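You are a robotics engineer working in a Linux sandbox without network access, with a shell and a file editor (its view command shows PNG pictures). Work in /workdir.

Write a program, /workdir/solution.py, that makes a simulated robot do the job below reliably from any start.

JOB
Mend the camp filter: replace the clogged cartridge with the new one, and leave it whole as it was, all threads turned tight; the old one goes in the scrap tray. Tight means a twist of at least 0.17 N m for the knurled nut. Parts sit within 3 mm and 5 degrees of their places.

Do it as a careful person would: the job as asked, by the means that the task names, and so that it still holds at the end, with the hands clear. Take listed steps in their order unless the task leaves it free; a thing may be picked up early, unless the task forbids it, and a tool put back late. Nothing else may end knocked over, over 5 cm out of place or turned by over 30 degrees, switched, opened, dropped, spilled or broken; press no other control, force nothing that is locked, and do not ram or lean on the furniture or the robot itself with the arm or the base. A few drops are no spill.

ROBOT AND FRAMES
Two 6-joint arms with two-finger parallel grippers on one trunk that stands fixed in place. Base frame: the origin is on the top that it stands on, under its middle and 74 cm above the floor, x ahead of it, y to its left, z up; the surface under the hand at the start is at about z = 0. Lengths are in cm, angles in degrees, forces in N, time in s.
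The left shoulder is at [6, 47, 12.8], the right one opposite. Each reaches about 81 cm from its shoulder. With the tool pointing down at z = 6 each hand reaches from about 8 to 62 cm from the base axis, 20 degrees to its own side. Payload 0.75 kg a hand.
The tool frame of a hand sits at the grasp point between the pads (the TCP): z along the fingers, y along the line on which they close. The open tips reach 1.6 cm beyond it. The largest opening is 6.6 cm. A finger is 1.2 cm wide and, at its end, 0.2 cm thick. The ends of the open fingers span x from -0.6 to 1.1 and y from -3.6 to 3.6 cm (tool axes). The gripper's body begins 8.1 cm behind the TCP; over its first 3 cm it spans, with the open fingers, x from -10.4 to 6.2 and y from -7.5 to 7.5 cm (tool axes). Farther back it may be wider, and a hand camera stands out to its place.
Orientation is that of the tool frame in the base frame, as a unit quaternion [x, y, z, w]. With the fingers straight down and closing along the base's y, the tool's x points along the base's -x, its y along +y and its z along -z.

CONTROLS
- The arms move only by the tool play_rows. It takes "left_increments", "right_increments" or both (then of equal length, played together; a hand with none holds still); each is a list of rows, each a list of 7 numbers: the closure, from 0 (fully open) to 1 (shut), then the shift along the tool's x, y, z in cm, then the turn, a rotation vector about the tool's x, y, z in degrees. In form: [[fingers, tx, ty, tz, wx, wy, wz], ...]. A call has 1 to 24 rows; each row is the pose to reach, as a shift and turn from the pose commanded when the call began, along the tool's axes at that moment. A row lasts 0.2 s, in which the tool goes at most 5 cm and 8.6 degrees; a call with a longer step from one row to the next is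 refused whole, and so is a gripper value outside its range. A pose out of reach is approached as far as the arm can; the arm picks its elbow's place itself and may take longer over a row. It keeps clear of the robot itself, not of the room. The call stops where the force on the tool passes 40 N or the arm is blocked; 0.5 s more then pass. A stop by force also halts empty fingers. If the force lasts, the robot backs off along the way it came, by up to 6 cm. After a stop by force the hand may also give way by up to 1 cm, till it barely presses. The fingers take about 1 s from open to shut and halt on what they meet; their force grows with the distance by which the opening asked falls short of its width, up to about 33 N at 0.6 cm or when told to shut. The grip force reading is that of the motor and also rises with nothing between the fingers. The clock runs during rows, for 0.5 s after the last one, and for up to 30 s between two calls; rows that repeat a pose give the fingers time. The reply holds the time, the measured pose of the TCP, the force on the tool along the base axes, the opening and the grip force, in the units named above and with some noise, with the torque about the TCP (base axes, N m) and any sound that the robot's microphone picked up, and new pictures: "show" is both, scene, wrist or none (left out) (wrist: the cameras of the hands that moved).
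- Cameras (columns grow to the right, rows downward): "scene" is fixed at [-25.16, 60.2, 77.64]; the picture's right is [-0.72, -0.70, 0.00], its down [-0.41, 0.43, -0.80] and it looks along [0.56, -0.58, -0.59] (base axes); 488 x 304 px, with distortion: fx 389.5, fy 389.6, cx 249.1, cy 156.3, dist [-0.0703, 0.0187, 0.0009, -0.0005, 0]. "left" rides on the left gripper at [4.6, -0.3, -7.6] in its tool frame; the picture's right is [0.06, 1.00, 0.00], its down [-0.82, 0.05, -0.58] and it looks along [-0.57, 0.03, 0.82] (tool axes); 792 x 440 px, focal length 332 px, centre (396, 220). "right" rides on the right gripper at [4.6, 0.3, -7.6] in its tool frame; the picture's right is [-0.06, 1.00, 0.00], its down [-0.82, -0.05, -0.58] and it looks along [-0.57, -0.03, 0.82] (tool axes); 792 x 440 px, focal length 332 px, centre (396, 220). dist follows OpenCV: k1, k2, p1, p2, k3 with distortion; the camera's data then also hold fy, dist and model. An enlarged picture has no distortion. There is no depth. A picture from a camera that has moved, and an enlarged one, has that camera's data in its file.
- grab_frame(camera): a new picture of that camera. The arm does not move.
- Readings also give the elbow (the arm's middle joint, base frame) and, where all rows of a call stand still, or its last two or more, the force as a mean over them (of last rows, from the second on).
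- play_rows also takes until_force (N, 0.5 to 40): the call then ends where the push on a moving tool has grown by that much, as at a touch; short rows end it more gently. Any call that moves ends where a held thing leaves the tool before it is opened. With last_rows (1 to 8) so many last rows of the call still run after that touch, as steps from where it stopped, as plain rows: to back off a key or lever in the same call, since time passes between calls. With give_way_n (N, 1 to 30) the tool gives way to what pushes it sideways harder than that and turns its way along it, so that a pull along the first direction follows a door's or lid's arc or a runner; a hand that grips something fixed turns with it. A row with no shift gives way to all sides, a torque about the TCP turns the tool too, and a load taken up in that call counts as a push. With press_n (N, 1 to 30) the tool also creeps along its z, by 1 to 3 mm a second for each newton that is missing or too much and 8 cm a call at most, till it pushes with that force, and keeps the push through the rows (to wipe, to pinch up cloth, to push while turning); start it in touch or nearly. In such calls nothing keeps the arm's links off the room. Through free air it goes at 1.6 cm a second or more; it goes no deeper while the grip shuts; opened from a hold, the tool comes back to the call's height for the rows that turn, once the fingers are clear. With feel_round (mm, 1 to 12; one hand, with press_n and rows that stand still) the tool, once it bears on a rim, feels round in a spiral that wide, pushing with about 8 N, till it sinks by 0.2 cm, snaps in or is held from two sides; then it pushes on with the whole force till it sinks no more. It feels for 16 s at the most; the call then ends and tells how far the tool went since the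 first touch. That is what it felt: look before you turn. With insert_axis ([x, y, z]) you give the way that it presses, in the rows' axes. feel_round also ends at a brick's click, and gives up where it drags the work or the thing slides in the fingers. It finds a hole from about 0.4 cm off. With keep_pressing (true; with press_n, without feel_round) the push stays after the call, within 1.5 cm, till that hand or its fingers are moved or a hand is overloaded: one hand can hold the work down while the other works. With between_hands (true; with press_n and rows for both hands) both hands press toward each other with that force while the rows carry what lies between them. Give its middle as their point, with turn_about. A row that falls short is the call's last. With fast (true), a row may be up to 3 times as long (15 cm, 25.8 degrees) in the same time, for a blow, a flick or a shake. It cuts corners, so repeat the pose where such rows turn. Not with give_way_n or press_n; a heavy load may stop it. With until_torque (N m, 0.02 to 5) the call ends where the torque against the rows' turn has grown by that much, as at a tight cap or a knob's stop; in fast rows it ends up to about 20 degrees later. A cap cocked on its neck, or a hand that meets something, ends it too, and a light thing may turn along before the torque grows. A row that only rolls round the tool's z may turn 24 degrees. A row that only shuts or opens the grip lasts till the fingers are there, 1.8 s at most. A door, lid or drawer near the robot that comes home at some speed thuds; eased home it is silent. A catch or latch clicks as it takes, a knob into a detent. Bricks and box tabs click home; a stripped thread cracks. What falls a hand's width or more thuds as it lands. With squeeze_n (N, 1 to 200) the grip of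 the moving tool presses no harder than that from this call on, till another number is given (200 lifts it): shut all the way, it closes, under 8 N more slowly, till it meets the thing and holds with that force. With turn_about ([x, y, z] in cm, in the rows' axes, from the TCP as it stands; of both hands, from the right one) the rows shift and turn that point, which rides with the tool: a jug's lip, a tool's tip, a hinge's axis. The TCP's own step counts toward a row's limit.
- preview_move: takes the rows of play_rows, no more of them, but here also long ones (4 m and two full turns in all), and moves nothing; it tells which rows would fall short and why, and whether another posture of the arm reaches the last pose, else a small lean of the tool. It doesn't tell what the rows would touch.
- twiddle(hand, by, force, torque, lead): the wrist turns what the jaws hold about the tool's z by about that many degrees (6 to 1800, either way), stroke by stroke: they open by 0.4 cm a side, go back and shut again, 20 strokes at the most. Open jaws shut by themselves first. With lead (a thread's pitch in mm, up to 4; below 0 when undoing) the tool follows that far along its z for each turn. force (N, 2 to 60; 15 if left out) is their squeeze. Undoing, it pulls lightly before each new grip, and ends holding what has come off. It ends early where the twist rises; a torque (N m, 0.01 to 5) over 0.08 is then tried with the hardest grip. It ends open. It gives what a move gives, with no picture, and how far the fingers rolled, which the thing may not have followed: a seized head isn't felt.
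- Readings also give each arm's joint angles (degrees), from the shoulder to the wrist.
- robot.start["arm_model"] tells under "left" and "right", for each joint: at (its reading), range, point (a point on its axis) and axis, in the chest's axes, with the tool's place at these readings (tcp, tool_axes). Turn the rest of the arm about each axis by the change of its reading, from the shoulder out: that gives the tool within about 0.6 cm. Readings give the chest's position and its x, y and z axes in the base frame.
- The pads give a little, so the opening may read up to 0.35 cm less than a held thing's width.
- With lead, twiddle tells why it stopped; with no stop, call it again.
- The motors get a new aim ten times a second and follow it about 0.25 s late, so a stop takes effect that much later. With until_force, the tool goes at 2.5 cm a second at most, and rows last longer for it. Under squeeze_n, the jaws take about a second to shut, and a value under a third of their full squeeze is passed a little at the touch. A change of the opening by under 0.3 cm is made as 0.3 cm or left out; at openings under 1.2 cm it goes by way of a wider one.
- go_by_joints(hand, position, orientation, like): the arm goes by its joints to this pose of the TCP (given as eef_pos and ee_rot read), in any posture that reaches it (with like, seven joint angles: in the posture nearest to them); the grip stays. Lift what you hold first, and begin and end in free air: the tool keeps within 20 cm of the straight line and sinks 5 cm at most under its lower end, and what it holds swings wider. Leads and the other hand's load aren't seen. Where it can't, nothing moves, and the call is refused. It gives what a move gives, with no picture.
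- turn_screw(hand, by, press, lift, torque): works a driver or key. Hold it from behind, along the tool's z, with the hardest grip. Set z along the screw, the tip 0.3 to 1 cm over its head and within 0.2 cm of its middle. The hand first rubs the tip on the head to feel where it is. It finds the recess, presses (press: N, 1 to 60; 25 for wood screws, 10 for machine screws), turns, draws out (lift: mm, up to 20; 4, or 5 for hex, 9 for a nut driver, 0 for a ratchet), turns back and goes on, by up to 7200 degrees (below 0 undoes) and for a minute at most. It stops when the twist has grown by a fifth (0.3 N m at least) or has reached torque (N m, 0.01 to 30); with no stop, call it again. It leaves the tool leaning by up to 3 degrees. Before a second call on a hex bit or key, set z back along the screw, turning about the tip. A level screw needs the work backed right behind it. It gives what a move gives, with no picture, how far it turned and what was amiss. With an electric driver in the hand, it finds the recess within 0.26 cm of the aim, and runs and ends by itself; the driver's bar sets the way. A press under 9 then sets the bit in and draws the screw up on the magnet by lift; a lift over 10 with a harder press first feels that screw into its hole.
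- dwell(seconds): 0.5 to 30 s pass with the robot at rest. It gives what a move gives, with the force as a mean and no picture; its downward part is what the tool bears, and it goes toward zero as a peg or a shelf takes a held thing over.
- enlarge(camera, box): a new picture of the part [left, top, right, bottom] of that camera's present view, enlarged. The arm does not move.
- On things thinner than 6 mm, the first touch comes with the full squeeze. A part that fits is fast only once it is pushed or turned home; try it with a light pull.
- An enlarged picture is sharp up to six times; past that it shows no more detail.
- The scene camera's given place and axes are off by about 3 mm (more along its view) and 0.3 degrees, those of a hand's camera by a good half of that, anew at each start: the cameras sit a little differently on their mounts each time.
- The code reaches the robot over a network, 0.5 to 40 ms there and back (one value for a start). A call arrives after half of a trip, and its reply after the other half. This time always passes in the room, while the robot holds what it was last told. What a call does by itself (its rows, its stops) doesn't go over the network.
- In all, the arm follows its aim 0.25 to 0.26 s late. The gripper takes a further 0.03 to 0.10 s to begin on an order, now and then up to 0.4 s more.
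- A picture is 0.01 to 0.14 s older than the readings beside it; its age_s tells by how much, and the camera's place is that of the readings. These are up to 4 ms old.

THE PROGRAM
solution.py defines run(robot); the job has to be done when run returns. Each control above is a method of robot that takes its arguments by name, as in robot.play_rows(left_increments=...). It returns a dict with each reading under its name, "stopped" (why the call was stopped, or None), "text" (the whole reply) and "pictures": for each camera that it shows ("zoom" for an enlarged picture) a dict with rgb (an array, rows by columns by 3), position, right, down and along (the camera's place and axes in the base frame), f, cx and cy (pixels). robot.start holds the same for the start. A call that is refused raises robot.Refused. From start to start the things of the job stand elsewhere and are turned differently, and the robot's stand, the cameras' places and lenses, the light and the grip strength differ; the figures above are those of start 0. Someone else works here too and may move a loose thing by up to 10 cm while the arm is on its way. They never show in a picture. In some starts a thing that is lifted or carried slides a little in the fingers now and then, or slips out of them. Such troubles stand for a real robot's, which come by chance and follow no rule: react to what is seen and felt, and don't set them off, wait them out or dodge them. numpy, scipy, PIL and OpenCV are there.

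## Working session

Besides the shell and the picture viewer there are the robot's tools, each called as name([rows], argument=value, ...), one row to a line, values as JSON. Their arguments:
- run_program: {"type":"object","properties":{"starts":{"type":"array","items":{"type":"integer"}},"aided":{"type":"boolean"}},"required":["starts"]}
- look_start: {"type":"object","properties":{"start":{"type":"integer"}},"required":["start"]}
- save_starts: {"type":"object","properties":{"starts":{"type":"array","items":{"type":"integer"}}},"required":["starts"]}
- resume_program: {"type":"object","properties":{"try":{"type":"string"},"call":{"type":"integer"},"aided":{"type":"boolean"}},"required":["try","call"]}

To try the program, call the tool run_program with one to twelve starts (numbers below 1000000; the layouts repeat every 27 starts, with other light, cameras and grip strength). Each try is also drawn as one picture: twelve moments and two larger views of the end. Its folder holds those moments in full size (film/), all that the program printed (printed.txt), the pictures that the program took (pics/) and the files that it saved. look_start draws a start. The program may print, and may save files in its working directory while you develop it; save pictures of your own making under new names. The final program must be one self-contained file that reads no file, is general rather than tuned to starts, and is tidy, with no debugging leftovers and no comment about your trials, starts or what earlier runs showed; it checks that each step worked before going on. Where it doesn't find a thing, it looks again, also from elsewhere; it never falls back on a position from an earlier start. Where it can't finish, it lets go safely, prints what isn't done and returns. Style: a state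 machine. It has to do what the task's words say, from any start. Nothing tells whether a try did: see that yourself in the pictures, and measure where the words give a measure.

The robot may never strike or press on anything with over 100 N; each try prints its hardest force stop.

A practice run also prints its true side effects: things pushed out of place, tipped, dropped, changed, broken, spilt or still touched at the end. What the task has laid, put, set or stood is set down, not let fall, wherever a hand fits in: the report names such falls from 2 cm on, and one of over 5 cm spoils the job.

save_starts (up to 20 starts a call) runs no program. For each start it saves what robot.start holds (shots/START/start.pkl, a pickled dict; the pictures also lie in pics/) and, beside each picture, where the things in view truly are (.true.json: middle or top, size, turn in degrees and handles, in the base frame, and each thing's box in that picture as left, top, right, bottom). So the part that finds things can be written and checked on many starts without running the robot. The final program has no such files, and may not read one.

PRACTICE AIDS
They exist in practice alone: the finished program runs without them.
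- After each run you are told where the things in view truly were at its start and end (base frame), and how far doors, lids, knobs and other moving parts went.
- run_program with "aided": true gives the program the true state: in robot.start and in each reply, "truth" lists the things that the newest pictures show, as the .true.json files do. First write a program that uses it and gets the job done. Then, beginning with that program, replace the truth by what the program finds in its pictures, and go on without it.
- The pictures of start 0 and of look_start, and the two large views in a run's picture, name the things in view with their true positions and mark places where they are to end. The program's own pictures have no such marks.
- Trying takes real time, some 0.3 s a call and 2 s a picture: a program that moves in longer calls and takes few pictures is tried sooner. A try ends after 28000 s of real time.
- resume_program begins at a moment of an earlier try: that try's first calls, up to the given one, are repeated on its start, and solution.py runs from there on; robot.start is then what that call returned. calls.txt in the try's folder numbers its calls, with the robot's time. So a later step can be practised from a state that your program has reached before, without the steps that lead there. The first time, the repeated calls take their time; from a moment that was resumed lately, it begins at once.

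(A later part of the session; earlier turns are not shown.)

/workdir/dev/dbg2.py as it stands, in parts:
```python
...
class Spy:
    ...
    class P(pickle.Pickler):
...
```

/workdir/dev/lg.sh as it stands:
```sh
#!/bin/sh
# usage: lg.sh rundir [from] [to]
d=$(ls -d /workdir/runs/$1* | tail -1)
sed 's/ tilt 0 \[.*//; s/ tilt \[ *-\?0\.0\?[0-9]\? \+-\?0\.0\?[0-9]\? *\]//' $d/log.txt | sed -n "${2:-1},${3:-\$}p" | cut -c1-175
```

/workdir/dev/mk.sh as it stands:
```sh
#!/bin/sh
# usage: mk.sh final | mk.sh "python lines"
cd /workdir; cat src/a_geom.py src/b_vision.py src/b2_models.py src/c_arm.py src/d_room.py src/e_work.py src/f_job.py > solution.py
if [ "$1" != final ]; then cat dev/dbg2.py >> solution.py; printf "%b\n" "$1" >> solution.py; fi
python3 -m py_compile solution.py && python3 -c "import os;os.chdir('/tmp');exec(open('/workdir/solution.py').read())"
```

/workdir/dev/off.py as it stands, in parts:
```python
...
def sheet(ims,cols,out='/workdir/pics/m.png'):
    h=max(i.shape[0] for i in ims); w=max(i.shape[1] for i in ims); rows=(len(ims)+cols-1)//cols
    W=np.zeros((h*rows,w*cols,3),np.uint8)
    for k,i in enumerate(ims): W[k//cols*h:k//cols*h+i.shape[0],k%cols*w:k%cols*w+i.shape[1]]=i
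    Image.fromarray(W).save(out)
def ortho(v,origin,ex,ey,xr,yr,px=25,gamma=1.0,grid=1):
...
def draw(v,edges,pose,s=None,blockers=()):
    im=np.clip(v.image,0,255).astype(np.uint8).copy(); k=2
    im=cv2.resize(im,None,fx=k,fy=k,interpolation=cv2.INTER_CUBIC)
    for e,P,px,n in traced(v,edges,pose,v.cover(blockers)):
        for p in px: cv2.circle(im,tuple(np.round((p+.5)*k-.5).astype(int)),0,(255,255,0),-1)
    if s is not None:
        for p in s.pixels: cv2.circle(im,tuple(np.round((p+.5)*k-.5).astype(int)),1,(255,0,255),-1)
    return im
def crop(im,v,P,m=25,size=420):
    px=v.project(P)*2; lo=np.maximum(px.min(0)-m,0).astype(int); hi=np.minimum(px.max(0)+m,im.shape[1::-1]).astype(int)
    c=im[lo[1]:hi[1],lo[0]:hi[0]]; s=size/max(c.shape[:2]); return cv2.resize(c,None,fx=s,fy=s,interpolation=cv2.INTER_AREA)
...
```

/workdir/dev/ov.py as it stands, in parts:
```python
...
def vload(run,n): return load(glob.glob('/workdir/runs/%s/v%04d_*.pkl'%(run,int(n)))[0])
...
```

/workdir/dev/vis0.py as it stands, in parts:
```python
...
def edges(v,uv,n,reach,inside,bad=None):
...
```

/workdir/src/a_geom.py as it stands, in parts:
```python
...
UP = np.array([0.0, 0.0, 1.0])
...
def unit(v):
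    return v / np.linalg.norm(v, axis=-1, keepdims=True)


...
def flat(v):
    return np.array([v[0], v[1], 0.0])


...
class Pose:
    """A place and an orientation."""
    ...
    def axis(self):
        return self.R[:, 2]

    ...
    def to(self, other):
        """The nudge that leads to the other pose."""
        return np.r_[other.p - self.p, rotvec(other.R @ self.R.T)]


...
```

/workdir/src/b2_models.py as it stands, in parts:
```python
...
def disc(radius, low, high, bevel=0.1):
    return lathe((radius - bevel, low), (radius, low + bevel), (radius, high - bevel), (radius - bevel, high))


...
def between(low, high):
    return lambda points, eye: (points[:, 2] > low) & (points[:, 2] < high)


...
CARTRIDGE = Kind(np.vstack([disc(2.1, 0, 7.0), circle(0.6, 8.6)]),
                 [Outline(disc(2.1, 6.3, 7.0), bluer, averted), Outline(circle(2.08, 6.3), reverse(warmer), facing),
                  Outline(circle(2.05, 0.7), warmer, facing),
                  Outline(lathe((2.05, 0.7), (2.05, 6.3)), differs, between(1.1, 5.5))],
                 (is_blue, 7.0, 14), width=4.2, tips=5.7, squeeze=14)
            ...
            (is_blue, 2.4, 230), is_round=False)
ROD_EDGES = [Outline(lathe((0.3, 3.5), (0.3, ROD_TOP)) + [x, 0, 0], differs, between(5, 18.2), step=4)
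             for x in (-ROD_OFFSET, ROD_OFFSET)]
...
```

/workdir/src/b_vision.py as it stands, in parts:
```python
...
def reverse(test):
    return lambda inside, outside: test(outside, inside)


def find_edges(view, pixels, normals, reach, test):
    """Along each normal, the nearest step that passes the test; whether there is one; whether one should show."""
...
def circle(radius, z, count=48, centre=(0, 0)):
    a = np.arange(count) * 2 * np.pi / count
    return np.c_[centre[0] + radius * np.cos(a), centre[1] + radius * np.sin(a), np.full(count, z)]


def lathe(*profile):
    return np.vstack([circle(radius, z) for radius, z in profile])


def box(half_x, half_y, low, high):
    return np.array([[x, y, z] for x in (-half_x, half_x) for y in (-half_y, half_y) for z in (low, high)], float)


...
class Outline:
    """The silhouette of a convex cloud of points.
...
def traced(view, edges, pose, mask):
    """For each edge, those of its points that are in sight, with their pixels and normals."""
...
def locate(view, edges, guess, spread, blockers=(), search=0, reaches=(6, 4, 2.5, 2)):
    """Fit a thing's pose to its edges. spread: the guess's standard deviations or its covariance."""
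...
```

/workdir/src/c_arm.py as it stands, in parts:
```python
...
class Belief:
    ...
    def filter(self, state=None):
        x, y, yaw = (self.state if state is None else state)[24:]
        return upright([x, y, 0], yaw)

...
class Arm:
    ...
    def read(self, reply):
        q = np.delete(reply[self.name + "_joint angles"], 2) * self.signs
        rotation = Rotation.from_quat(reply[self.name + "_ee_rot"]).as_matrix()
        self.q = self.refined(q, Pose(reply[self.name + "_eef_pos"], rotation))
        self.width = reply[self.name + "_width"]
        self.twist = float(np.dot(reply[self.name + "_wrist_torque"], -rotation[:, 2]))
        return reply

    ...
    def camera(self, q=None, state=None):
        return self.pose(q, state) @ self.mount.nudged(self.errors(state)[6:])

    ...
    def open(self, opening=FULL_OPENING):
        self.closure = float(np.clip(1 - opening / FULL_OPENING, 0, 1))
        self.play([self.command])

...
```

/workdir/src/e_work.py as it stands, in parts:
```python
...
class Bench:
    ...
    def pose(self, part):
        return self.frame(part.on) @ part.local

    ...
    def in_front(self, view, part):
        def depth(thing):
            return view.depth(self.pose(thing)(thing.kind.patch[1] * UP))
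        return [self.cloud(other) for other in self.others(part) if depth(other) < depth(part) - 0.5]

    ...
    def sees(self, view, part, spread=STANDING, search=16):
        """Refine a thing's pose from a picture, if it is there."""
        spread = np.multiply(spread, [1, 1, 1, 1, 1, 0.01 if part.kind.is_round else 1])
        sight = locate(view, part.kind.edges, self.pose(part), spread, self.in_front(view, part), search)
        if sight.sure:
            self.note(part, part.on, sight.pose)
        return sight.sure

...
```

View /workdir/pics/m.png

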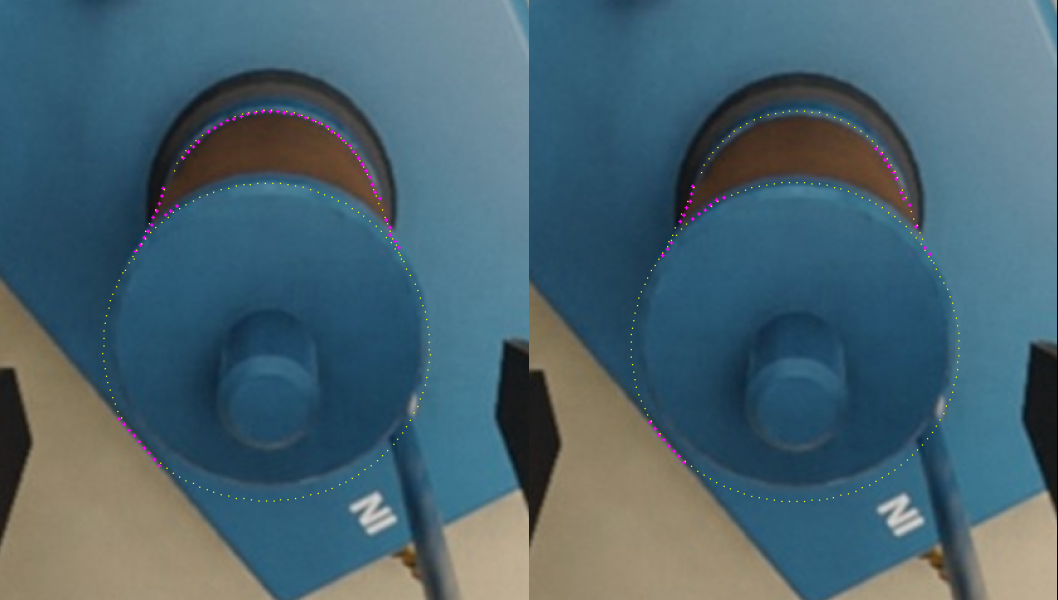

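```bash
cd /workdir && cat > dev/p4.py <<'E'
exec(open('/workdir/dev/ov.py').read().split("if __name__")[0])
v=vload('024_start0',389); on,p,R=v.parts['clogged cartridge']; P=Pose(p,R)
ims=[]
for search,E in ((16,CARTRIDGE.edges[1:]),(0,CARTRIDGE.edges[1:])):
    s=locate(v,E,P,[.8,.8,.15,.05,.05,.05],search=search); print(P.to(s.pose),s.matched,s.expected)
    ims.append(crop(draw(v,CARTRIDGE.edges,s.pose,s),v,s.pose(CARTRIDGE.body),m=80,size=600))
for e,pts,px,n in traced(v,CARTRIDGE.edges,P,v.hidden):
    seen,found,due=find_edges(v,px,n,6,e.test); print(np.round(((seen-px)*n).sum(1)[found],1))
sheet(ims,2)
E
python3 dev/p4.py
```

```text
[-0.01 -0.01 -0.4   0.03 -0.04 -0.  ] 58 98
[-0.   -0.01 -0.41  0.03 -0.04 -0.  ] 59 98
[-2.4 -2.1  7.8  6.6  5.5  4.6  4.   3.4  2.8  2.7  2.6  2.6  3.   3.2  3.9  4.5  5.5  6.5  8.1]
[1.9 2.  1.7 2.1 2.1 2.1 2.7 3.6 3.4 3.1 3.6 3.8 3.9 3.7 3.3 3.5 3.4 3.4 3.7 3.7 3.5 3.6 3.4 3.5 3.5 3.1 3.1 3.4 3.1 3.  2.8 2.7]
[-0.3 -1.1 -0.6 -0.1 -0.2 -0.2 -0.3 -0.3 -0.4 -0.6 -0.4 -0.6 -0.6 -0.5 -0.7 -0.6 -0.5 -0.5 -0.6 -0.6 -0.5 -0.6 -0.4 -0.4 -0.4 -0.4 -0.3 -0.4 -0.3 -0.3 -0.2 -0.3 -0.1 -0.2]
[ 1.9  1.2  0.9  0.5  0.2  0.6  0.2  0.7  0.7  1.5  1.9 -0.4 -0.3  0.6  3.6  5.1 -0.2  0.  -1.2 -0.1  0.5  2.1]
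```

View /workdir/pics/m.png

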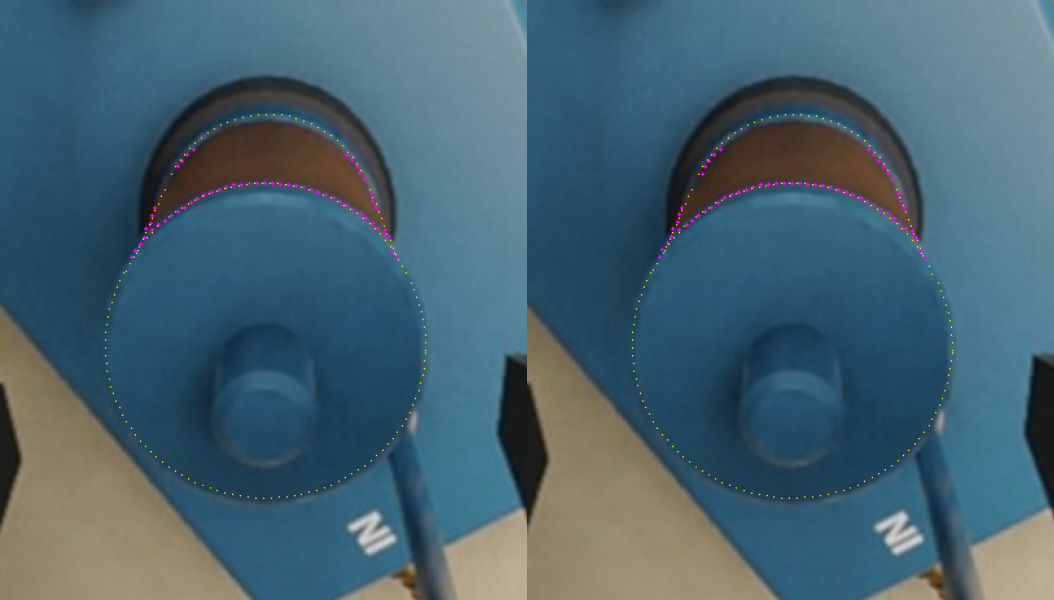

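```bash
cd /workdir && cat > dev/p5.py <<'E'
exec(open('/workdir/dev/ov.py').read().split("if __name__")[0])
ims=[]
for run,n,name in (('024_start0',389,'clogged cartridge'),('024_start0',384,'clogged cartridge'),('024_start0',376,'clogged cartridge'),('019_start4',50,'new cartridge'),('019_start4',47,'new cartridge'),('023_start4',79,'clogged cartridge')):
    v=vload(run,n)
    on,p,R=v.parts.get(name) or vload(run,50).parts[name]; P=Pose(p,R)
    d=unit(flat(v.camera.p-P.p)); e=np.cross(UP,d)
    print(run,n,v.camera.p-P.p)
    ims.append(ortho(v,P.p+2.08*d,e,UP,(-2.5,2.5),(-1,9),px=55))
sheet(ims,6)
E
python3 dev/p5.py
```

```text
024_start0 389 [-2.64 -3.63 17.23]
024_start0 384 [ -7.93 -12.71   6.96]
024_start0 376 [ -8.13 -12.52   8.95]
019_start4 50 [-2.73 -9.63 31.47]
019_start4 47 [-1.05 -7.2  28.64]
023_start4 79 [  2.1  -23.91   5.87]
```

View /workdir/pics/m.png

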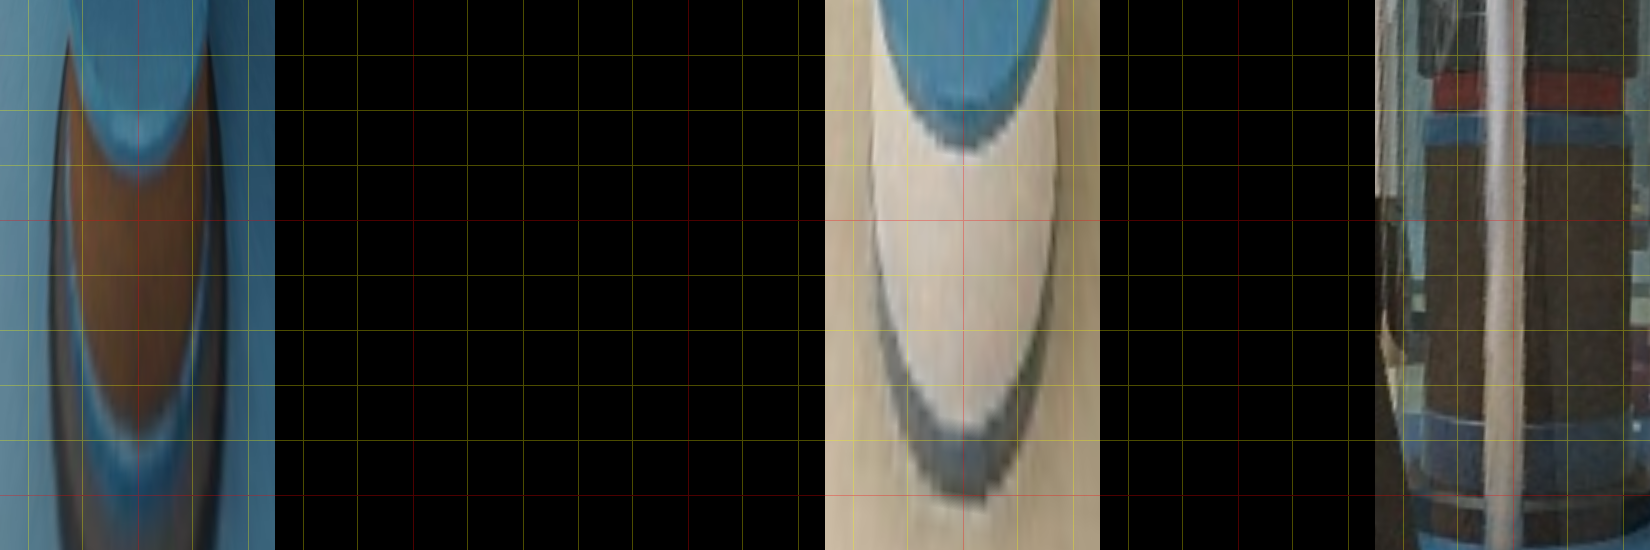

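```bash
cd /workdir && cat > dev/p6.py <<'E'
exec(open('/workdir/dev/ov.py').read().split("if __name__")[0])
V=[(vload(r,n),k) for r,n,k in (('024_start0',389,'clogged cartridge'),('019_start4',50,'new cartridge'),('019_start4',54,'new cartridge'),('019_start4',56,'new cartridge'),('019_start4',72,'new cartridge'),('019_start20',73,'new cartridge'),('019_start20',54,'new cartridge'),('019_start20',67,'new cartridge'))]
for rf,zf,zu in ((2.05,.7,6.3),(2.0,1.35,6.4),(2.03,1.35,6.4),(2.03,1.2,6.4),(2.06,1.35,6.4),(2.06,1.2,6.4),(2.06,1.0,6.4)):
    E=[Outline(disc(2.1, 6.4, 7.0), bluer, averted), Outline(circle(2.1, zu), reverse(warmer), facing),Outline(circle(rf, zf), warmer, facing),Outline(lathe((rf, zf), (rf, zu)), differs, between(1.8, 5.5))]
    out=[]
    for v,k in V:
        on,p,R=v.parts[k]; P=Pose(p,R)
        s=locate(v,E[1:] if 'clog' in k else E,P,[.5,.5,.5,3,3,3],search=16)
        d=unit(flat(v.camera.p-p)); out.append('%.2f z%.2f t%.1f'%(s.share,s.pose.p[2],s.pose.axis@d*57.3))
    print(rf,zf,zu,' | '.join(out))
E
python3 dev/p6.py
```

```text
2.05 0.7 6.3 0.82 z3.81 t1.0 | 0.92 z-0.35 t0.8 | 0.98 z-0.10 t0.5 | 0.96 z-0.07 t0.5 | 0.99 z0.16 t0.6 | 0.95 z0.13 t-0.2 | 0.97 z0.55 t2.0 | 0.86 z3.52 t2.0
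2.0 1.35 6.4 0.83 z3.79 t-0.2 | 0.93 z-0.15 t-1.2 | 0.97 z-0.04 t-0.8 | 0.94 z-0.01 t-0.8 | 0.97 z0.22 t-0.7 | 0.94 z0.17 t-1.5 | 0.96 z0.58 t1.0 | 0.82 z3.58 t0.9
2.03 1.35 6.4 0.82 z3.57 t-0.0 | 0.92 z-0.18 t-0.9 | 0.97 z-0.05 t-0.4 | 0.94 z-0.02 t-0.4 | 0.98 z0.21 t-0.3 | 0.97 z0.16 t-1.1 | 0.96 z0.58 t1.3 | 0.82 z3.56 t1.2
2.03 1.2 6.4 0.82 z3.63 t0.2 | 0.92 z-0.20 t-0.4 | 0.97 z-0.06 t-0.2 | 0.95 z-0.02 t-0.2 | 0.99 z0.21 t-0.1 | 0.96 z0.16 t-0.9 | 0.96 z0.58 t1.5 | 0.84 z3.56 t1.4
2.06 1.35 6.4 0.79 z3.38 t0.2 | 0.91 z-0.21 t-0.6 | 0.96 z-0.07 t-0.0 | 0.94 z-0.03 t-0.0 | 0.98 z0.20 t0.1 | 0.96 z0.14 t-0.8 | 0.96 z0.57 t1.7 | 0.83 z3.54 t1.5
2.06 1.2 6.4 0.82 z3.51 t0.5 | 0.90 z-0.23 t-0.2 | 0.96 z-0.07 t0.2 | 0.94 z-0.04 t0.2 | 0.97 z0.19 t0.3 | 0.96 z0.14 t-0.6 | 0.98 z0.57 t1.8 | 0.83 z3.55 t1.7
2.06 1.0 6.4 0.82 z3.50 t0.8 | 0.92 z-0.26 t0.4 | 0.97 z-0.08 t0.4 | 0.94 z-0.04 t0.5 | 0.99 z0.19 t0.5 | 0.97 z0.14 t-0.3 | 0.97 z0.57 t2.0 | 0.85 z3.54 t2.0
```

```bash
cd /workdir && python3 - <<'E'
p='src/b2_models.py'; s=open(p).read()
s=s.replace('''                 [Outline(disc(2.1, 6.3, 7.0), bluer, averted), Outline(circle(2.08, 6.3), reverse(warmer), facing),
                  Outline(circle(2.05, 0.7), warmer, facing),
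                  Outline(lathe((2.05, 0.7), (2.05, 6.3)), differs, between(1.1, 5.5))],''','''                 [Outline(disc(2.1, 6.4, 7.0), bluer, averted), Outline(circle(2.1, 6.4), reverse(warmer), facing),
                  Outline(circle(2.02, 1.25), warmer, facing),
                  Outline(lathe((2.02, 1.25), (2.02, 6.4)), differs, between(1.8, 5.5))],''')
s=s.replace('''ROD_EDGES = [''','''BASE_RIMS = ([box(9.9, 0.4, 2, 3) + [0, y, 0] for y in (-6, 6)] + [box(0.4, 6.4, 2, 3) + [x, 0, 0] for x in (-9.5, 9.5)])
ROD_EDGES = [''')
open(p,'w').write(s)
p='src/e_work.py'; s=open(p).read()
s=s.replace('''        sight = locate(view, part.kind.edges, self.pose(part), spread, self.in_front(view, part), search)
''','''        rims = [self.belief.filter()(rim) for rim in BASE_RIMS if part.kind.patch[0] is is_blue]
        sight = locate(view, part.kind.edges, self.pose(part), spread, self.in_front(view, part) + rims, search)
''')
open(p,'w').write(s)
E
dev/mk.sh "RESUME='024_start0/s0384_take_out_old.pk'"; head -3 runs/024_start0/calls.txt | cut -c1-150; tail -8 runs/024_start0/calls.txt | cut -c1-150
```

```text
1 0.8 s go_by_joints
2 1.6 s play_rows
3 2.5 s play_rows
382 493.0 s play_rows
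383 494.3 s play_rows
384 494.4 s grab_frame
385 495.8 s play_rows
386 498.1 s play_rows
387 501.7 s play_rows
388 503.2 s play_rows
389 503.2 s grab_frame
```

resume_program(try="runs/024_start0", call=384, aided=true)

```text
start 0: the program ran to its end; ended at 780 s after 225 calls; force stops 0; side effects: none; picture: runs/025_start0/film.png
truly, at the start (base frame, cm): new cartridge middle [27.3, -34.5, 4.3], turned -44.0 degrees; carbon block middle [22.0, -10.0, 13.2], turned -90.0 degrees; strainer disc middle [22.0, -10.0, 14.5], turned -90.0 degrees; filter dome middle [22.0, -10.0, 10.0], turned -90.0 degrees; yoke bar middle [22.0, -10.0, 17.5], turned -90.0 degrees; knurled nut middle [22.0, -4.8, 18.8], turned -90.0 degrees; knurled nut middle [22.0, -15.2, 18.8], turned -90.0 degrees; clogged cartridge middle [22.0, -10.0, 8.1], turned -90.0 degrees; scrap top [23.0, 17.0, 0.4], turned -90.0 degrees; filter base middle [22.0, -10.0, 9.4], turned -90.0 degrees; scrap tray middle [23.0, 17.0, 1.3], turned -90.0 degrees
truly, at the end (base frame, cm): new cartridge middle [22.0, -10.1, 8.1], turned -13.0 degrees; carbon block middle [22.0, -10.2, 13.2], turned -90.0 degrees; strainer disc middle [22.0, -10.1, 14.5], turned -90.0 degrees; filter dome middle [27.5, -39.0, 3.0], turned -75.0 degrees; yoke bar middle [35.3, -46.8, 0.5], turned -180.0 degrees; knurled nut middle [38.1, -32.0, 0.9], turned -38.0 degrees; knurled nut middle [39.1, -18.5, 0.9], turned -77.0 degrees; clogged cartridge middle [23.3, 17.1, 4.7], turned -52.0 degrees; scrap top [23.0, 17.0, 0.4], turned -90.0 degrees; filter base middle [22.0, -10.1, 9.4], turned -90.0 degrees; filter leaflet middle [53.5, 10.7, 13.3], turned -88.0 degrees; scrap tray middle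 [23.0, 17.0, 1.3], turned -90.0 degrees
<run_path>.Trouble: the right arm was stopped: stopped in row 15 (right hand): the held thing left the tool; the commanded pose is now the measured one
calls 609 clock 779.6
```

```bash
cd /workdir && dev/lg.sh 025 1 130
```

```text
[384 494s] == STATE take_out_old 13:42:52
[384 494s] take r clogged cartridge
[384 494s]  close_on r clogged cartridge 58.62 None
[389 504s]   filter r True 385/0.93 F [ 23.03 -10.12] 88.6 err [ 1.03 -0.02] -1.4
[389 504s]   sees clogged cartridge True 84/0.83 [-0.06  0.05  3.66] true [22.0, -10.1, 8.1] tilt 0 err [ 0.98 -0.07 -0.14]
[391 505s]   filter r True 285/0.91 F [ 23.03 -10.11] 88.6 err [ 1.03 -0.01] -1.4
[391 505s]   sees clogged cartridge True 101/0.77 [-0.06  0.05  3.65] true [22.0, -10.1, 8.1] tilt 0 err [ 0.98 -0.07 -0.15]
[392 506s]   settled [0.02 0.03 0.06] [ 0.05 -0.05  0.03]
[393 508s]   shut 4.1 12.5 F [-0.7, -1.5, 4.6]
[395 512s] set_down r clogged cartridge [16.  9.  0.] 79.89
[398 516s]  sees clogged cartridge True 162/0.92 [ 0.2  -0.02  7.26] tilt [ 0.13 -0.19] true [14.8, 9.0, 7.8] tilt 1 err [ 1.15 -0.06 -0.17]
[398 516s]  sees clogged cartridge True 151/0.84 [ 0.27 -0.03  7.25] tilt [0.06 0.38] true [14.8, 9.0, 7.8] tilt 1 err [ 1.15 -0.09 -0.16]
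[400 519s]  nod 0.35 -> 0.45 z 7.06 F [-4.5, -26.7, -1.6]
[401 520s]  nod 0.35 -> 0.02 z 7.04 F [2.9, 20.1, 16.9]
[405 524s]  sees clogged cartridge True 159/0.88 [16.03  8.81 -0.21] true [14.9, 8.9, 4.3] tilt 0 err [ 1.13 -0.08 -0.21]
[407 531s] == STATE scrap_old 13:43:31
[407 531s] find l scrap tray
[409 534s]  sees scrap tray True 143/0.82 [24.43 16.98 -0.16] true [23.0, 17.0, 1.3] tilt 0 err [ 1.43 -0.02 -0.21] yaw err -1.1
[409 534s] take l clogged cartridge 
[409 534s]  find l clogged cartridge
[411 535s]   sees clogged cartridge True 76/0.88 [16.15  8.86 -0.08] true [14.9, 8.9, 4.3] tilt 0 err [ 1.25 -0.04 -0.08]
[411 535s]  close_on l clogged cartridge -75.10 30
[415 540s]   sees clogged cartridge True 140/0.94 [16.15  8.92  0.06] true [14.9, 8.9, 4.3] tilt 0 err [1.25 0.02 0.06]
[417 542s]   sees clogged cartridge True 184/0.92 [16.12  8.9   0.06] true [14.9, 8.9, 4.3] tilt 0 err [ 1.22 -0.01  0.06]
[418 543s]   settled [-0.07 -0.03  0.01] [-0.01 -0.12 -0.18]
[419 544s]   shut 4.1 11.5 F [0.4, -4.0, -0.7]
[421 548s] find l scrap tray
[424 551s]  sees scrap tray True 37/0.97 [24.42 16.94 -0.24] true [23.0, 17.0, 1.3] tilt 0 err [ 1.42 -0.06 -0.29] yaw err -0.5
[424 551s] set_down l clogged cartridge [24.42 16.94  0.4 ] -58.50
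[428 557s]  sees clogged cartridge True 177/0.96 [3.07 0.01 6.54] tilt [-0.39  0.21] true [23.2, 17.0, 8.2] tilt 1 err [ 1.19  0.02 -0.12]
[428 557s]  sees clogged cartridge True 182/0.98 [ 3.1  -0.    6.54] true [23.2, 17.0, 8.2] tilt 1 err [ 1.19  0.02 -0.13]
[430 559s]  nod 0.35 -> 0.32 z 7.57 F [-2.6, 1.2, 4.1]
[431 560s]  nod 0.35 -> -0.00 z 7.58 F [-4.7, 5.7, 8.9]
[435 564s]  sees clogged cartridge True 148/0.91 [24.49 17.16  0.29] true [23.3, 17.1, 4.7] tilt 0 err [ 1.19  0.06 -0.11]
[437 569s] == STATE put_together 13:44:16
[437 569s] take r new cartridge
[437 569s]  find r new cartridge
[439 570s]   sees new cartridge True 75/0.89 [ 28.21 -34.63  -0.3 ] true [27.3, -34.5, 4.3] tilt 0 err [ 0.92 -0.13 -0.3 ]
[439 570s]  close_on r new cartridge 29.16 0.00
[443 574s]   sees new cartridge True 174/0.95 [ 28.15 -34.66  -0.09] true [27.3, -34.5, 4.3] tilt 0 err [ 0.86 -0.16 -0.09]
[445 576s]   sees new cartridge True 199/0.90 [ 28.13 -34.66  -0.11] true [27.3, -34.5, 4.3] tilt 0 err [ 0.83 -0.16 -0.11]
[446 577s]   settled [ 0.04 -0.03 -0.  ] [0.06 0.05 0.02]
[447 579s]   shut 4.1 13.1 F [4.7, 2.0, 0.0]
[449 583s] fit new cartridge
[450 583s]  sees new cartridge True 164/0.92 [0.22 0.02 7.23] tilt [ 0.75 -0.1 ] true [27.3, -34.8, 25.3] tilt 0 err [ 0.81 -0.11 -0.08]
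[450 583s]  sees new cartridge True 153/0.86 [ 0.18 -0.02  7.24] tilt [0.28 0.07] true [27.3, -34.8, 25.3] tilt 0 err [ 0.82 -0.12 -0.08]
[453 587s]  filter r True 284/0.93 F [ 23.03 -10.1 ] 88.6 err [1.03 0.  ] -1.4
[453 587s]  sees new cartridge True 129/0.91 [0.24 0.03 7.22] tilt [0.54 0.31] true [22.0, -10.3, 11.7] tilt 0 err [ 1.01  0.01 -0.16]
[453 587s]  sees new cartridge True 119/0.82 [0.22 0.01 7.18] tilt [-0.04  0.15] true [22.0, -10.3, 11.7] tilt 0 err [ 1.    0.01 -0.12]
[453 587s]  line_up new cartridge 58.64 1.40 [0. 0. 0.]
[455 588s]   filter r True 303/0.90 F [ 23.03 -10.1 ] 88.7 err [ 1.03 -0.  ] -1.3
[455 588s]   sees new cartridge True 124/0.88 [0.24 0.04 7.22] tilt [0.86 0.35] true [22.0, -10.2, 10.2] tilt 0 err [ 0.93 -0.05 -0.14]
[455 588s]   sees new cartridge True 111/0.78 [0.22 0.02 7.17] tilt [0.25 0.21] true [22.0, -10.2, 10.2] tilt 0 err [ 0.91 -0.05 -0.09]
[460 597s]   settled [-0.03  0.02  0.  ] [ 0.42 -0.1   0.01]
[461 598s]  nod 0.55 -> 0.52 z 12.21 F [-0.6, -1.6, 2.8]
[462 599s]  nod 0.40 -> 0.31 z 11.89 F [-1.0, -2.9, 1.4]
[464 602s]  nod 0.35 -> 0.27 z 10.92 F [-0.6, -1.9, 4.7]
[465 603s]  nod 0.35 -> 0.01 z 10.91 F [-3.1, -4.3, 5.8]
[467 604s]  filter r True 280/0.92 F [ 23.02 -10.09] 88.6 err [1.02 0.01] -1.4
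[467 604s]  sees new cartridge True 109/0.81 [0.16 0.02 7.23] tilt [ 0.32 -0.1 ] true [22.1, -10.2, 8.1] tilt 1 err [ 0.92 -0.   -0.13]
[467 604s]  sees new cartridge True 103/0.79 [ 0.18 -0.02  7.24] tilt [0.17 0.28] true [22.1, -10.2, 8.1] tilt 1 err [ 0.92 -0.02 -0.14]
[470 607s]  filter r True 387/0.91 F [ 23.02 -10.1 ] 88.6 err [ 1.02 -0.  ] -1.4
[470 607s]  sees new cartridge True 88/0.83 [-0.14  0.05  4.14] true [22.1, -10.1, 8.1] tilt 0 err [ 0.87 -0.13  0.34]
[470 607s] == STATE put_together 13:45:03
[470 607s] take r seal ring
[470 607s]  find r seal ring
[473 610s]   sees seal ring True 45/1.00 [ 10.62 -21.71  -0.05] true [9.8, -21.8, 0.4] tilt 0 err [ 0.82  0.09 -0.05]
[473 610s]  close_on r seal ring 169.68 0.00
[477 617s]   sees seal ring True 121/1.00 [ 10.67 -21.73  -0.02] true [9.8, -21.8, 0.4] tilt 0 err [ 0.87  0.07 -0.02]
[479 618s]   sees seal ring True 135/1.00 [ 10.69 -21.75  -0.01] true [9.8, -21.8, 0.4] tilt 0 err [ 0.89  0.05 -0.01]
[481 621s]   settled [ 0.06 -0.07  0.1 ] [-0.37 -0.1   0.04]
[482 623s]   shut 3.69 4.7 F [-1.5, -2.8, 2.4]
[484 627s] fit seal ring
[485 627s]  sees seal ring True 100/1.00 [-0.1  -0.04  2.09] tilt [ 4.56 -1.32] true [9.9, -21.9, 21.4] tilt 0 err [ 0.9   0.06 -0.13]
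[488 632s]  filter r True 297/0.92 F [ 23.02 -10.11] 88.6 err [ 1.02 -0.01] -1.4
[488 632s]  sees seal ring True 101/1.00 [-0.08 -0.04  2.11] tilt [ 0.47 -0.89] true [21.9, -10.3, 15.0] tilt 4 err [ 1.05 -0.   -0.22]
[488 632s]  sees seal ring True 101/1.00 [-0.07 -0.04  2.1 ] tilt [ 0.01 -0.14] true [21.9, -10.3, 15.0] tilt 4 err [ 1.05 -0.   -0.21]
[488 632s]  line_up seal ring 58.62 1.60 [0. 0. 0.]
[490 633s]   filter r True 317/0.93 F [ 23.02 -10.11] 88.6 err [ 1.02 -0.01] -1.4
[490 633s]   sees seal ring True 100/0.99 [-0.07 -0.04  2.1 ] tilt [ 0.65 -0.85] true [21.9, -10.3, 13.7] tilt 4 err [ 1.05 -0.01 -0.23]
[490 633s]   sees seal ring True 99/0.98 [-0.07 -0.04  2.1 ] true [21.9, -10.3, 13.7] tilt 4 err [ 1.05 -0.   -0.23]
[491 634s]   settled [0.01 0.02 0.08] [0.07 0.13 0.28]
[492 636s]  nod 0.55 -> 0.41 z 14.52 F [-1.4, -1.6, 2.8]
[493 637s]  nod 0.40 -> 0.39 z 14.13 F [-4.0, -7.4, -1.1]
[495 639s]  nod 0.35 -> 0.28 z 12.92 F [-3.0, -5.2, 1.5]
[496 640s]  nod 0.35 -> 0.26 z 12.66 F [-1.1, -3.6, 2.7]
[497 642s]  nod 0.35 -> 0.06 z 12.60 F [-5.4, -11.1, 3.4]
[499 642s]  filter r True 345/0.96 F [ 23.02 -10.11] 88.6 err [ 1.02 -0.01] -1.4
[499 642s]  sees seal ring True 99/0.97 [-0.01 -0.02  1.88] tilt [-0.77 -0.25] true [22.0, -10.2, 11.2] tilt 0 err [ 1.   -0.06 -0.06]
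[499 642s]  sees seal ring True 99/0.97 [ 0.01 -0.02  1.85] tilt [0.5  0.92] true [22.0, -10.2, 11.2] tilt 0 err [ 1.   -0.07 -0.02]
[502 645s]  filter r True 429/0.96 F [ 23.02 -10.12] 88.6 err [ 1.02 -0.02] -1.4
[502 645s]  sees seal ring True 118/1.00 [-0.15  0.01 10.75] true [22.0, -10.2, 11.2] tilt 0 err [ 1.01 -0.06 -0.05]
[502 645s] == STATE put_together 13:45:54
[502 645s] take r carbon block
[502 645s]  find r carbon block
[505 650s]   sees carbon block True 56/1.00 [ 33.54 -59.25  -0.29] true [32.8, -58.9, 1.6] tilt 0 err [ 0.74 -0.35 -0.29]
[505 650s]  close_on r carbon block -43.95 0.00
[509 656s]   sees carbon block True 139/0.94 [ 33.48 -59.15  -0.14] true [32.8, -58.9, 1.6] tilt 0 err [ 0.68 -0.25 -0.14]
[511 658s]   sees carbon block True 160/0.92 [ 33.46 -59.15  -0.11] true [32.8, -58.9, 1.6] tilt 0 err [ 0.66 -0.25 -0.11]
[514 663s]   settled [-0.09 -0.   -0.01] [0.07 0.22 0.16]
[515 664s]   shut 4.33 13.4 F [-0.1, 0.6, 2.2]
[517 668s] fit carbon block
[518 668s]  sees carbon block True 131/1.00 [ 0.2  -0.03  2.57] tilt [0.39 0.19] true [32.6, -59.1, 22.6] tilt 0 err [ 0.7  -0.23 -0.11]
[518 668s]  sees carbon block True 131/1.00 [ 0.2  -0.03  2.57] tilt [-0.01  0.12] true [32.6, -59.1, 22.6] tilt 0 err [ 0.69 -0.23 -0.11]
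[521 674s]  filter r True 218/0.90 F [ 23.02 -10.11] 88.6 err [ 1.02 -0.01] -1.4
[521 674s]  sees carbon block True 86/0.66 [ 0.21 -0.03  2.57] tilt [-0.08  0.54] true [22.0, -10.5, 16.2] tilt 0 err [ 0.97  0.   -0.17]
[521 674s]  sees carbon block True 87/0.66 [ 0.2  -0.02  2.57] tilt [-0.06  0.12] true [22.0, -10.5, 16.2] tilt 0 err [ 0.97 -0.   -0.17]
[521 674s]  line_up carbon block 58.65 0.80 [0. 0. 0.]
[523 675s]   filter r True 244/0.91 F [ 23.01 -10.11] 88.6 err [ 1.01 -0.01] -1.4
[523 675s]   sees carbon block True 89/0.68 [ 0.24 -0.05  2.52] tilt [-1.2   0.69] true [21.9, -10.4, 14.9] tilt 0 err [ 0.93 -0.03 -0.15]
[523 675s]   sees carbon block True 90/0.68 [ 0.24 -0.02  2.52] tilt [0.24 0.03] true [21.9, -10.4, 14.9] tilt 0 err [ 0.95 -0.04 -0.15]
[525 677s]   nod -0.15 -> -0.16 z 15.28 F [2.0, 5.2, -4.1]
[528 683s]   settled [ 0.03 -0.01  0.27] [ 0.71 -0.2   0.1 ]
[529 684s]  nod 0.55 -> 0.34 z 15.20 F [-1.1, 0.0, 3.9]
[530 685s]  nod 0.40 -> 0.22 z 14.98 F [0.2, -1.1, 3.6]
[531 686s]  nod -0.65 -> -0.71 z 15.69 F [2.2, 6.4, -3.4]
[531 686s]  line_up carbon block 58.65 0.80 [0. 0. 0.]
[533 687s]   filter r True 243/0.92 F [ 23.03 -10.11] 88.6 err [ 1.03 -0.01] -1.4
[533 687s]   sees carbon block True 87/0.67 [ 0.2  -0.03  2.57] tilt [-0.09  0.58] true [22.0, -10.4, 14.8] tilt 1 err [ 1.02  0.02 -0.16]
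[533 687s]   sees carbon block True 85/0.65 [ 0.2  -0.03  2.57] tilt [-0.16  0.13] true [22.0, -10.4, 14.8] tilt 1 err [ 1.01  0.02 -0.17]
[534 688s]   settled [-0.01  0.    0.08] [-0.04  0.1   0.08]
[535 690s]  nod 0.55 -> 0.54 z 14.86 F [-3.3, -7.6, -1.9]
[536 691s]  nod 0.40 -> 0.21 z 14.66 F [-2.2, -5.1, 1.5]
[537 692s]  nod -0.65 -> -0.79 z 15.44 F [4.8, 9.9, -0.6]
[537 692s]  line_up carbon block 58.65 0.80 [0.16 0.   0.  ]
[539 693s]   filter r True 244/0.92 F [ 23.  -10.1] 88.6 err [ 1. -0.] -1.4
[539 693s]   sees carbon block True 85/0.65 [ 0.2  -0.03  2.57] tilt [0.04 0.44] true [22.1, -10.4, 14.8] tilt 0 err [ 0.99 -0.03 -0.17]
[539 693s]   sees carbon block True 83/0.63 [ 0.2  -0.03  2.57] true [22.1, -10.4, 14.8] tilt 0 err [ 0.99 -0.04 -0.17]
[540 694s]   settled [-0.02  0.   -0.08] [-0.03 -0.02  0.2 ]
[541 695s]  nod 0.55 -> 0.42 z 14.82 F [-1.0, -1.5, 2.8]
```

```bash
cd /workdir && dev/lg.sh 025 131 215 | grep -v "^  File\|^    "; tail -5 runs/025_start0/calls.txt; cat runs/025_start0/printed.txt
```

```text
[542 696s]  nod 0.40 -> 0.17 z 14.65 F [-3.3, -7.2, 1.3]
[543 698s]  nod -0.65 -> -0.73 z 15.38 F [2.8, 5.8, -5.4]
[543 698s]  line_up carbon block 58.65 0.80 [0.   0.16 0.  ]
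[545 699s]   filter r True 242/0.91 F [ 23.02 -10.11] 88.6 err [ 1.02 -0.01] -1.4
[545 699s]   sees carbon block True 89/0.68 [ 0.2  -0.03  2.57] tilt [0.36 0.36] true [21.9, -10.3, 14.8] tilt 0 err [ 1.01  0.02 -0.14]
[545 699s]   sees carbon block True 89/0.68 [ 0.2  -0.03  2.57] true [21.9, -10.3, 14.8] tilt 0 err [ 1.01  0.02 -0.14]
[549 705s]   settled [-0.03 -0.03 -0.34] [-0.23  0.01  0.11]
[550 707s]  nod 0.55 -> 0.37 z 14.61 F [-0.2, -1.9, 3.5]
[551 708s]  nod 0.40 -> 0.41 z 14.20 F [-3.4, -5.9, 0.1]
[552 709s]  nod 0.35 -> 0.17 z 14.04 F [-5.5, -9.1, 0.1]
[553 710s]  nod 0.35 -> 0.01 z 14.03 F [-5.8, -10.3, 2.5]
[555 711s]  filter r True 297/0.93 F [ 23.02 -10.12] 88.6 err [ 1.02 -0.02] -1.4
[555 711s]  sees carbon block True 91/0.69 [ 0.21 -0.02  2.55] tilt [0.27 1.23] true [21.9, -10.2, 13.2] tilt 1 err [ 1.04  0.01 -0.12]
[555 711s]  sees carbon block True 92/0.70 [ 0.21 -0.01  2.55] tilt [0.43 1.17] true [21.9, -10.2, 13.2] tilt 1 err [ 1.04  0.01 -0.12]
[558 714s]  filter r True 300/0.94 F [ 23.02 -10.11] 88.6 err [ 1.02 -0.01] -1.4
[558 714s]  sees carbon block True 119/0.84 [-0.1   0.08 11.44] true [22.0, -10.2, 13.2] tilt 0 err [ 0.94 -0.01 -0.16]
[558 714s] == STATE put_together 13:47:29
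[558 714s] take r strainer
[558 714s]  find r strainer
[561 718s]   sees strainer True 52/1.00 [ 49.03 -38.04   0.08] true [48.2, -37.6, 0.5] tilt 0 err [ 0.83 -0.44  0.08]
[561 718s]  close_on r strainer 11.80 0.00
[565 723s]   sees strainer True 250/0.97 [ 48.98 -37.96  -0.16] true [48.2, -37.6, 0.5] tilt 0 err [ 0.78 -0.36 -0.16]
[567 724s]   sees strainer True 285/0.97 [ 48.99 -37.97  -0.16] true [48.2, -37.6, 0.5] tilt 0 err [ 0.79 -0.37 -0.16]
[568 725s]   settled [-0.02 -0.08  0.01] [-0.03 -0.06  0.03]
[569 727s]   shut 4.33 9.8 F [-8.1, -2.2, 1.6]
[571 731s] fit strainer
[572 731s]  sees strainer True 241/0.97 [ 0.23 -0.02  1.92] tilt [0.51 0.41] true [48.3, -37.7, 21.6] tilt 0 err [ 0.75 -0.39 -0.08]
[572 731s]  sees strainer True 242/0.97 [ 0.22 -0.02  1.94] tilt [0.16 0.15] true [48.3, -37.7, 21.6] tilt 0 err [ 0.76 -0.39 -0.09]
[575 735s]  filter r True 193/0.96 F [ 23.02 -10.11] 88.6 err [ 1.02 -0.01] -1.4
[575 735s]  sees strainer True 237/0.96 [ 0.25 -0.02  1.9 ] true [22.1, -10.2, 17.5] tilt 0 err [ 0.96 -0.01 -0.02]
[575 735s]  sees strainer True 240/0.97 [ 0.23 -0.02  1.93] true [22.1, -10.2, 17.5] tilt 0 err [ 0.97  0.   -0.05]
[575 735s]  line_up strainer 58.58 0.80 [0. 0. 0.]
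[577 737s]   filter r True 211/0.94 F [ 23.02 -10.11] 88.6 err [ 1.02 -0.01] -1.4
[577 737s]   sees strainer True 242/0.98 [ 0.25 -0.02  1.9 ] tilt [0.19 0.84] true [22.0, -10.1, 16.1] tilt 0 err [ 0.98 -0.1  -0.01]
[577 737s]   sees strainer True 246/0.99 [ 0.23 -0.02  1.93] tilt [0.08 0.15] true [22.0, -10.1, 16.1] tilt 0 err [ 0.99 -0.09 -0.03]
[583 747s]   settled [-0.07 -0.09  0.26] [ 0.36 -0.13  0.22]
[584 749s]  nod 0.55 -> 0.55 z 16.78 F [-3.0, -6.9, -1.5]
[585 750s]  nod 0.40 -> 0.39 z 16.39 F [-3.6, -4.9, -1.3]
[587 752s]  nod 0.35 -> 0.33 z 15.92 F [-3.3, -7.1, -1.7]
[588 753s]  nod 0.35 -> 0.06 z 15.86 F [-2.4, -4.9, 2.5]
[590 754s]  filter r True 249/0.96 F [ 23.  -10.1] 88.6 err [ 1. -0.] -1.4
[590 754s]  sees strainer True 245/0.98 [ 0.25 -0.02  1.9 ] tilt [0.31 0.86] true [22.0, -10.1, 14.5] tilt 0 err [ 0.91 -0.02 -0.05]
[590 754s]  sees strainer True 245/0.98 [ 0.24 -0.02  1.91] tilt [0.39 0.58] true [22.0, -10.1, 14.5] tilt 0 err [ 0.91 -0.02 -0.06]
[593 756s]  filter r True 271/0.95 F [ 23.  -10.1] 88.6 err [1. 0.] -1.4
[593 756s]  sees strainer True 254/0.99 [-0.02  0.08 13.94] true [22.0, -10.1, 14.5] tilt 0 err [ 0.93 -0.02 -0.06]
[593 756s] == STATE put_together 13:48:25
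[593 756s] take r dome
[593 756s]  find r dome
[596 762s]   sees dome True 149/0.90 [ 48.41 -59.2   -0.29] true [47.8, -58.7, 7.0] tilt 0 err [ 0.61 -0.5  -0.29]
[596 762s]  close_on r dome -16.03 10
[600 766s]   sees dome True 137/0.52 [ 48.41 -59.14  -0.25] true [47.8, -58.7, 7.0] tilt 0 err [ 0.62 -0.44 -0.25]
[602 768s]   sees dome True 183/0.65 [ 48.39 -59.15  -0.18] true [47.8, -58.7, 7.0] tilt 0 err [ 0.59 -0.44 -0.18]
[603 768s]   settled [0.01 0.   0.09] [-0.26 -0.08  0.25]
[604 770s]   shut 2.7 19.8 F [7.3, -1.9, 0.4]
[606 774s] fit dome
[607 774s]  sees dome True 149/0.69 [ 2.7  -0.01 14.99] tilt [0.85 0.19] true [47.6, -58.8, 27.4] tilt 1 err [ 0.56 -0.38 -0.2 ]
[607 774s]  sees dome True 151/0.70 [ 2.68  0.06 14.98] tilt [ 0.68 -0.14] true [47.6, -58.8, 27.4] tilt 1 err [ 0.58 -0.36 -0.18]
[609 780s]    ROBOT: play_rows stopped in row 15 (right hand): the held thing left the tool; the commanded pose is now the measured one ['heard: thud', 'stopped in row 15 (rig
[609 780s] Traceback (most recent call last):
605 771.7 s play_rows
606 774.3 s play_rows
607 774.3 s grab_frame
608 775.3 s play_rows
609 779.6 s play_rows
<run_path>.Trouble: the right arm was stopped: stopped in row 15 (right hand): the held thing left the tool; the commanded pose is now the measured one
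calls 609 clock 779.6
```

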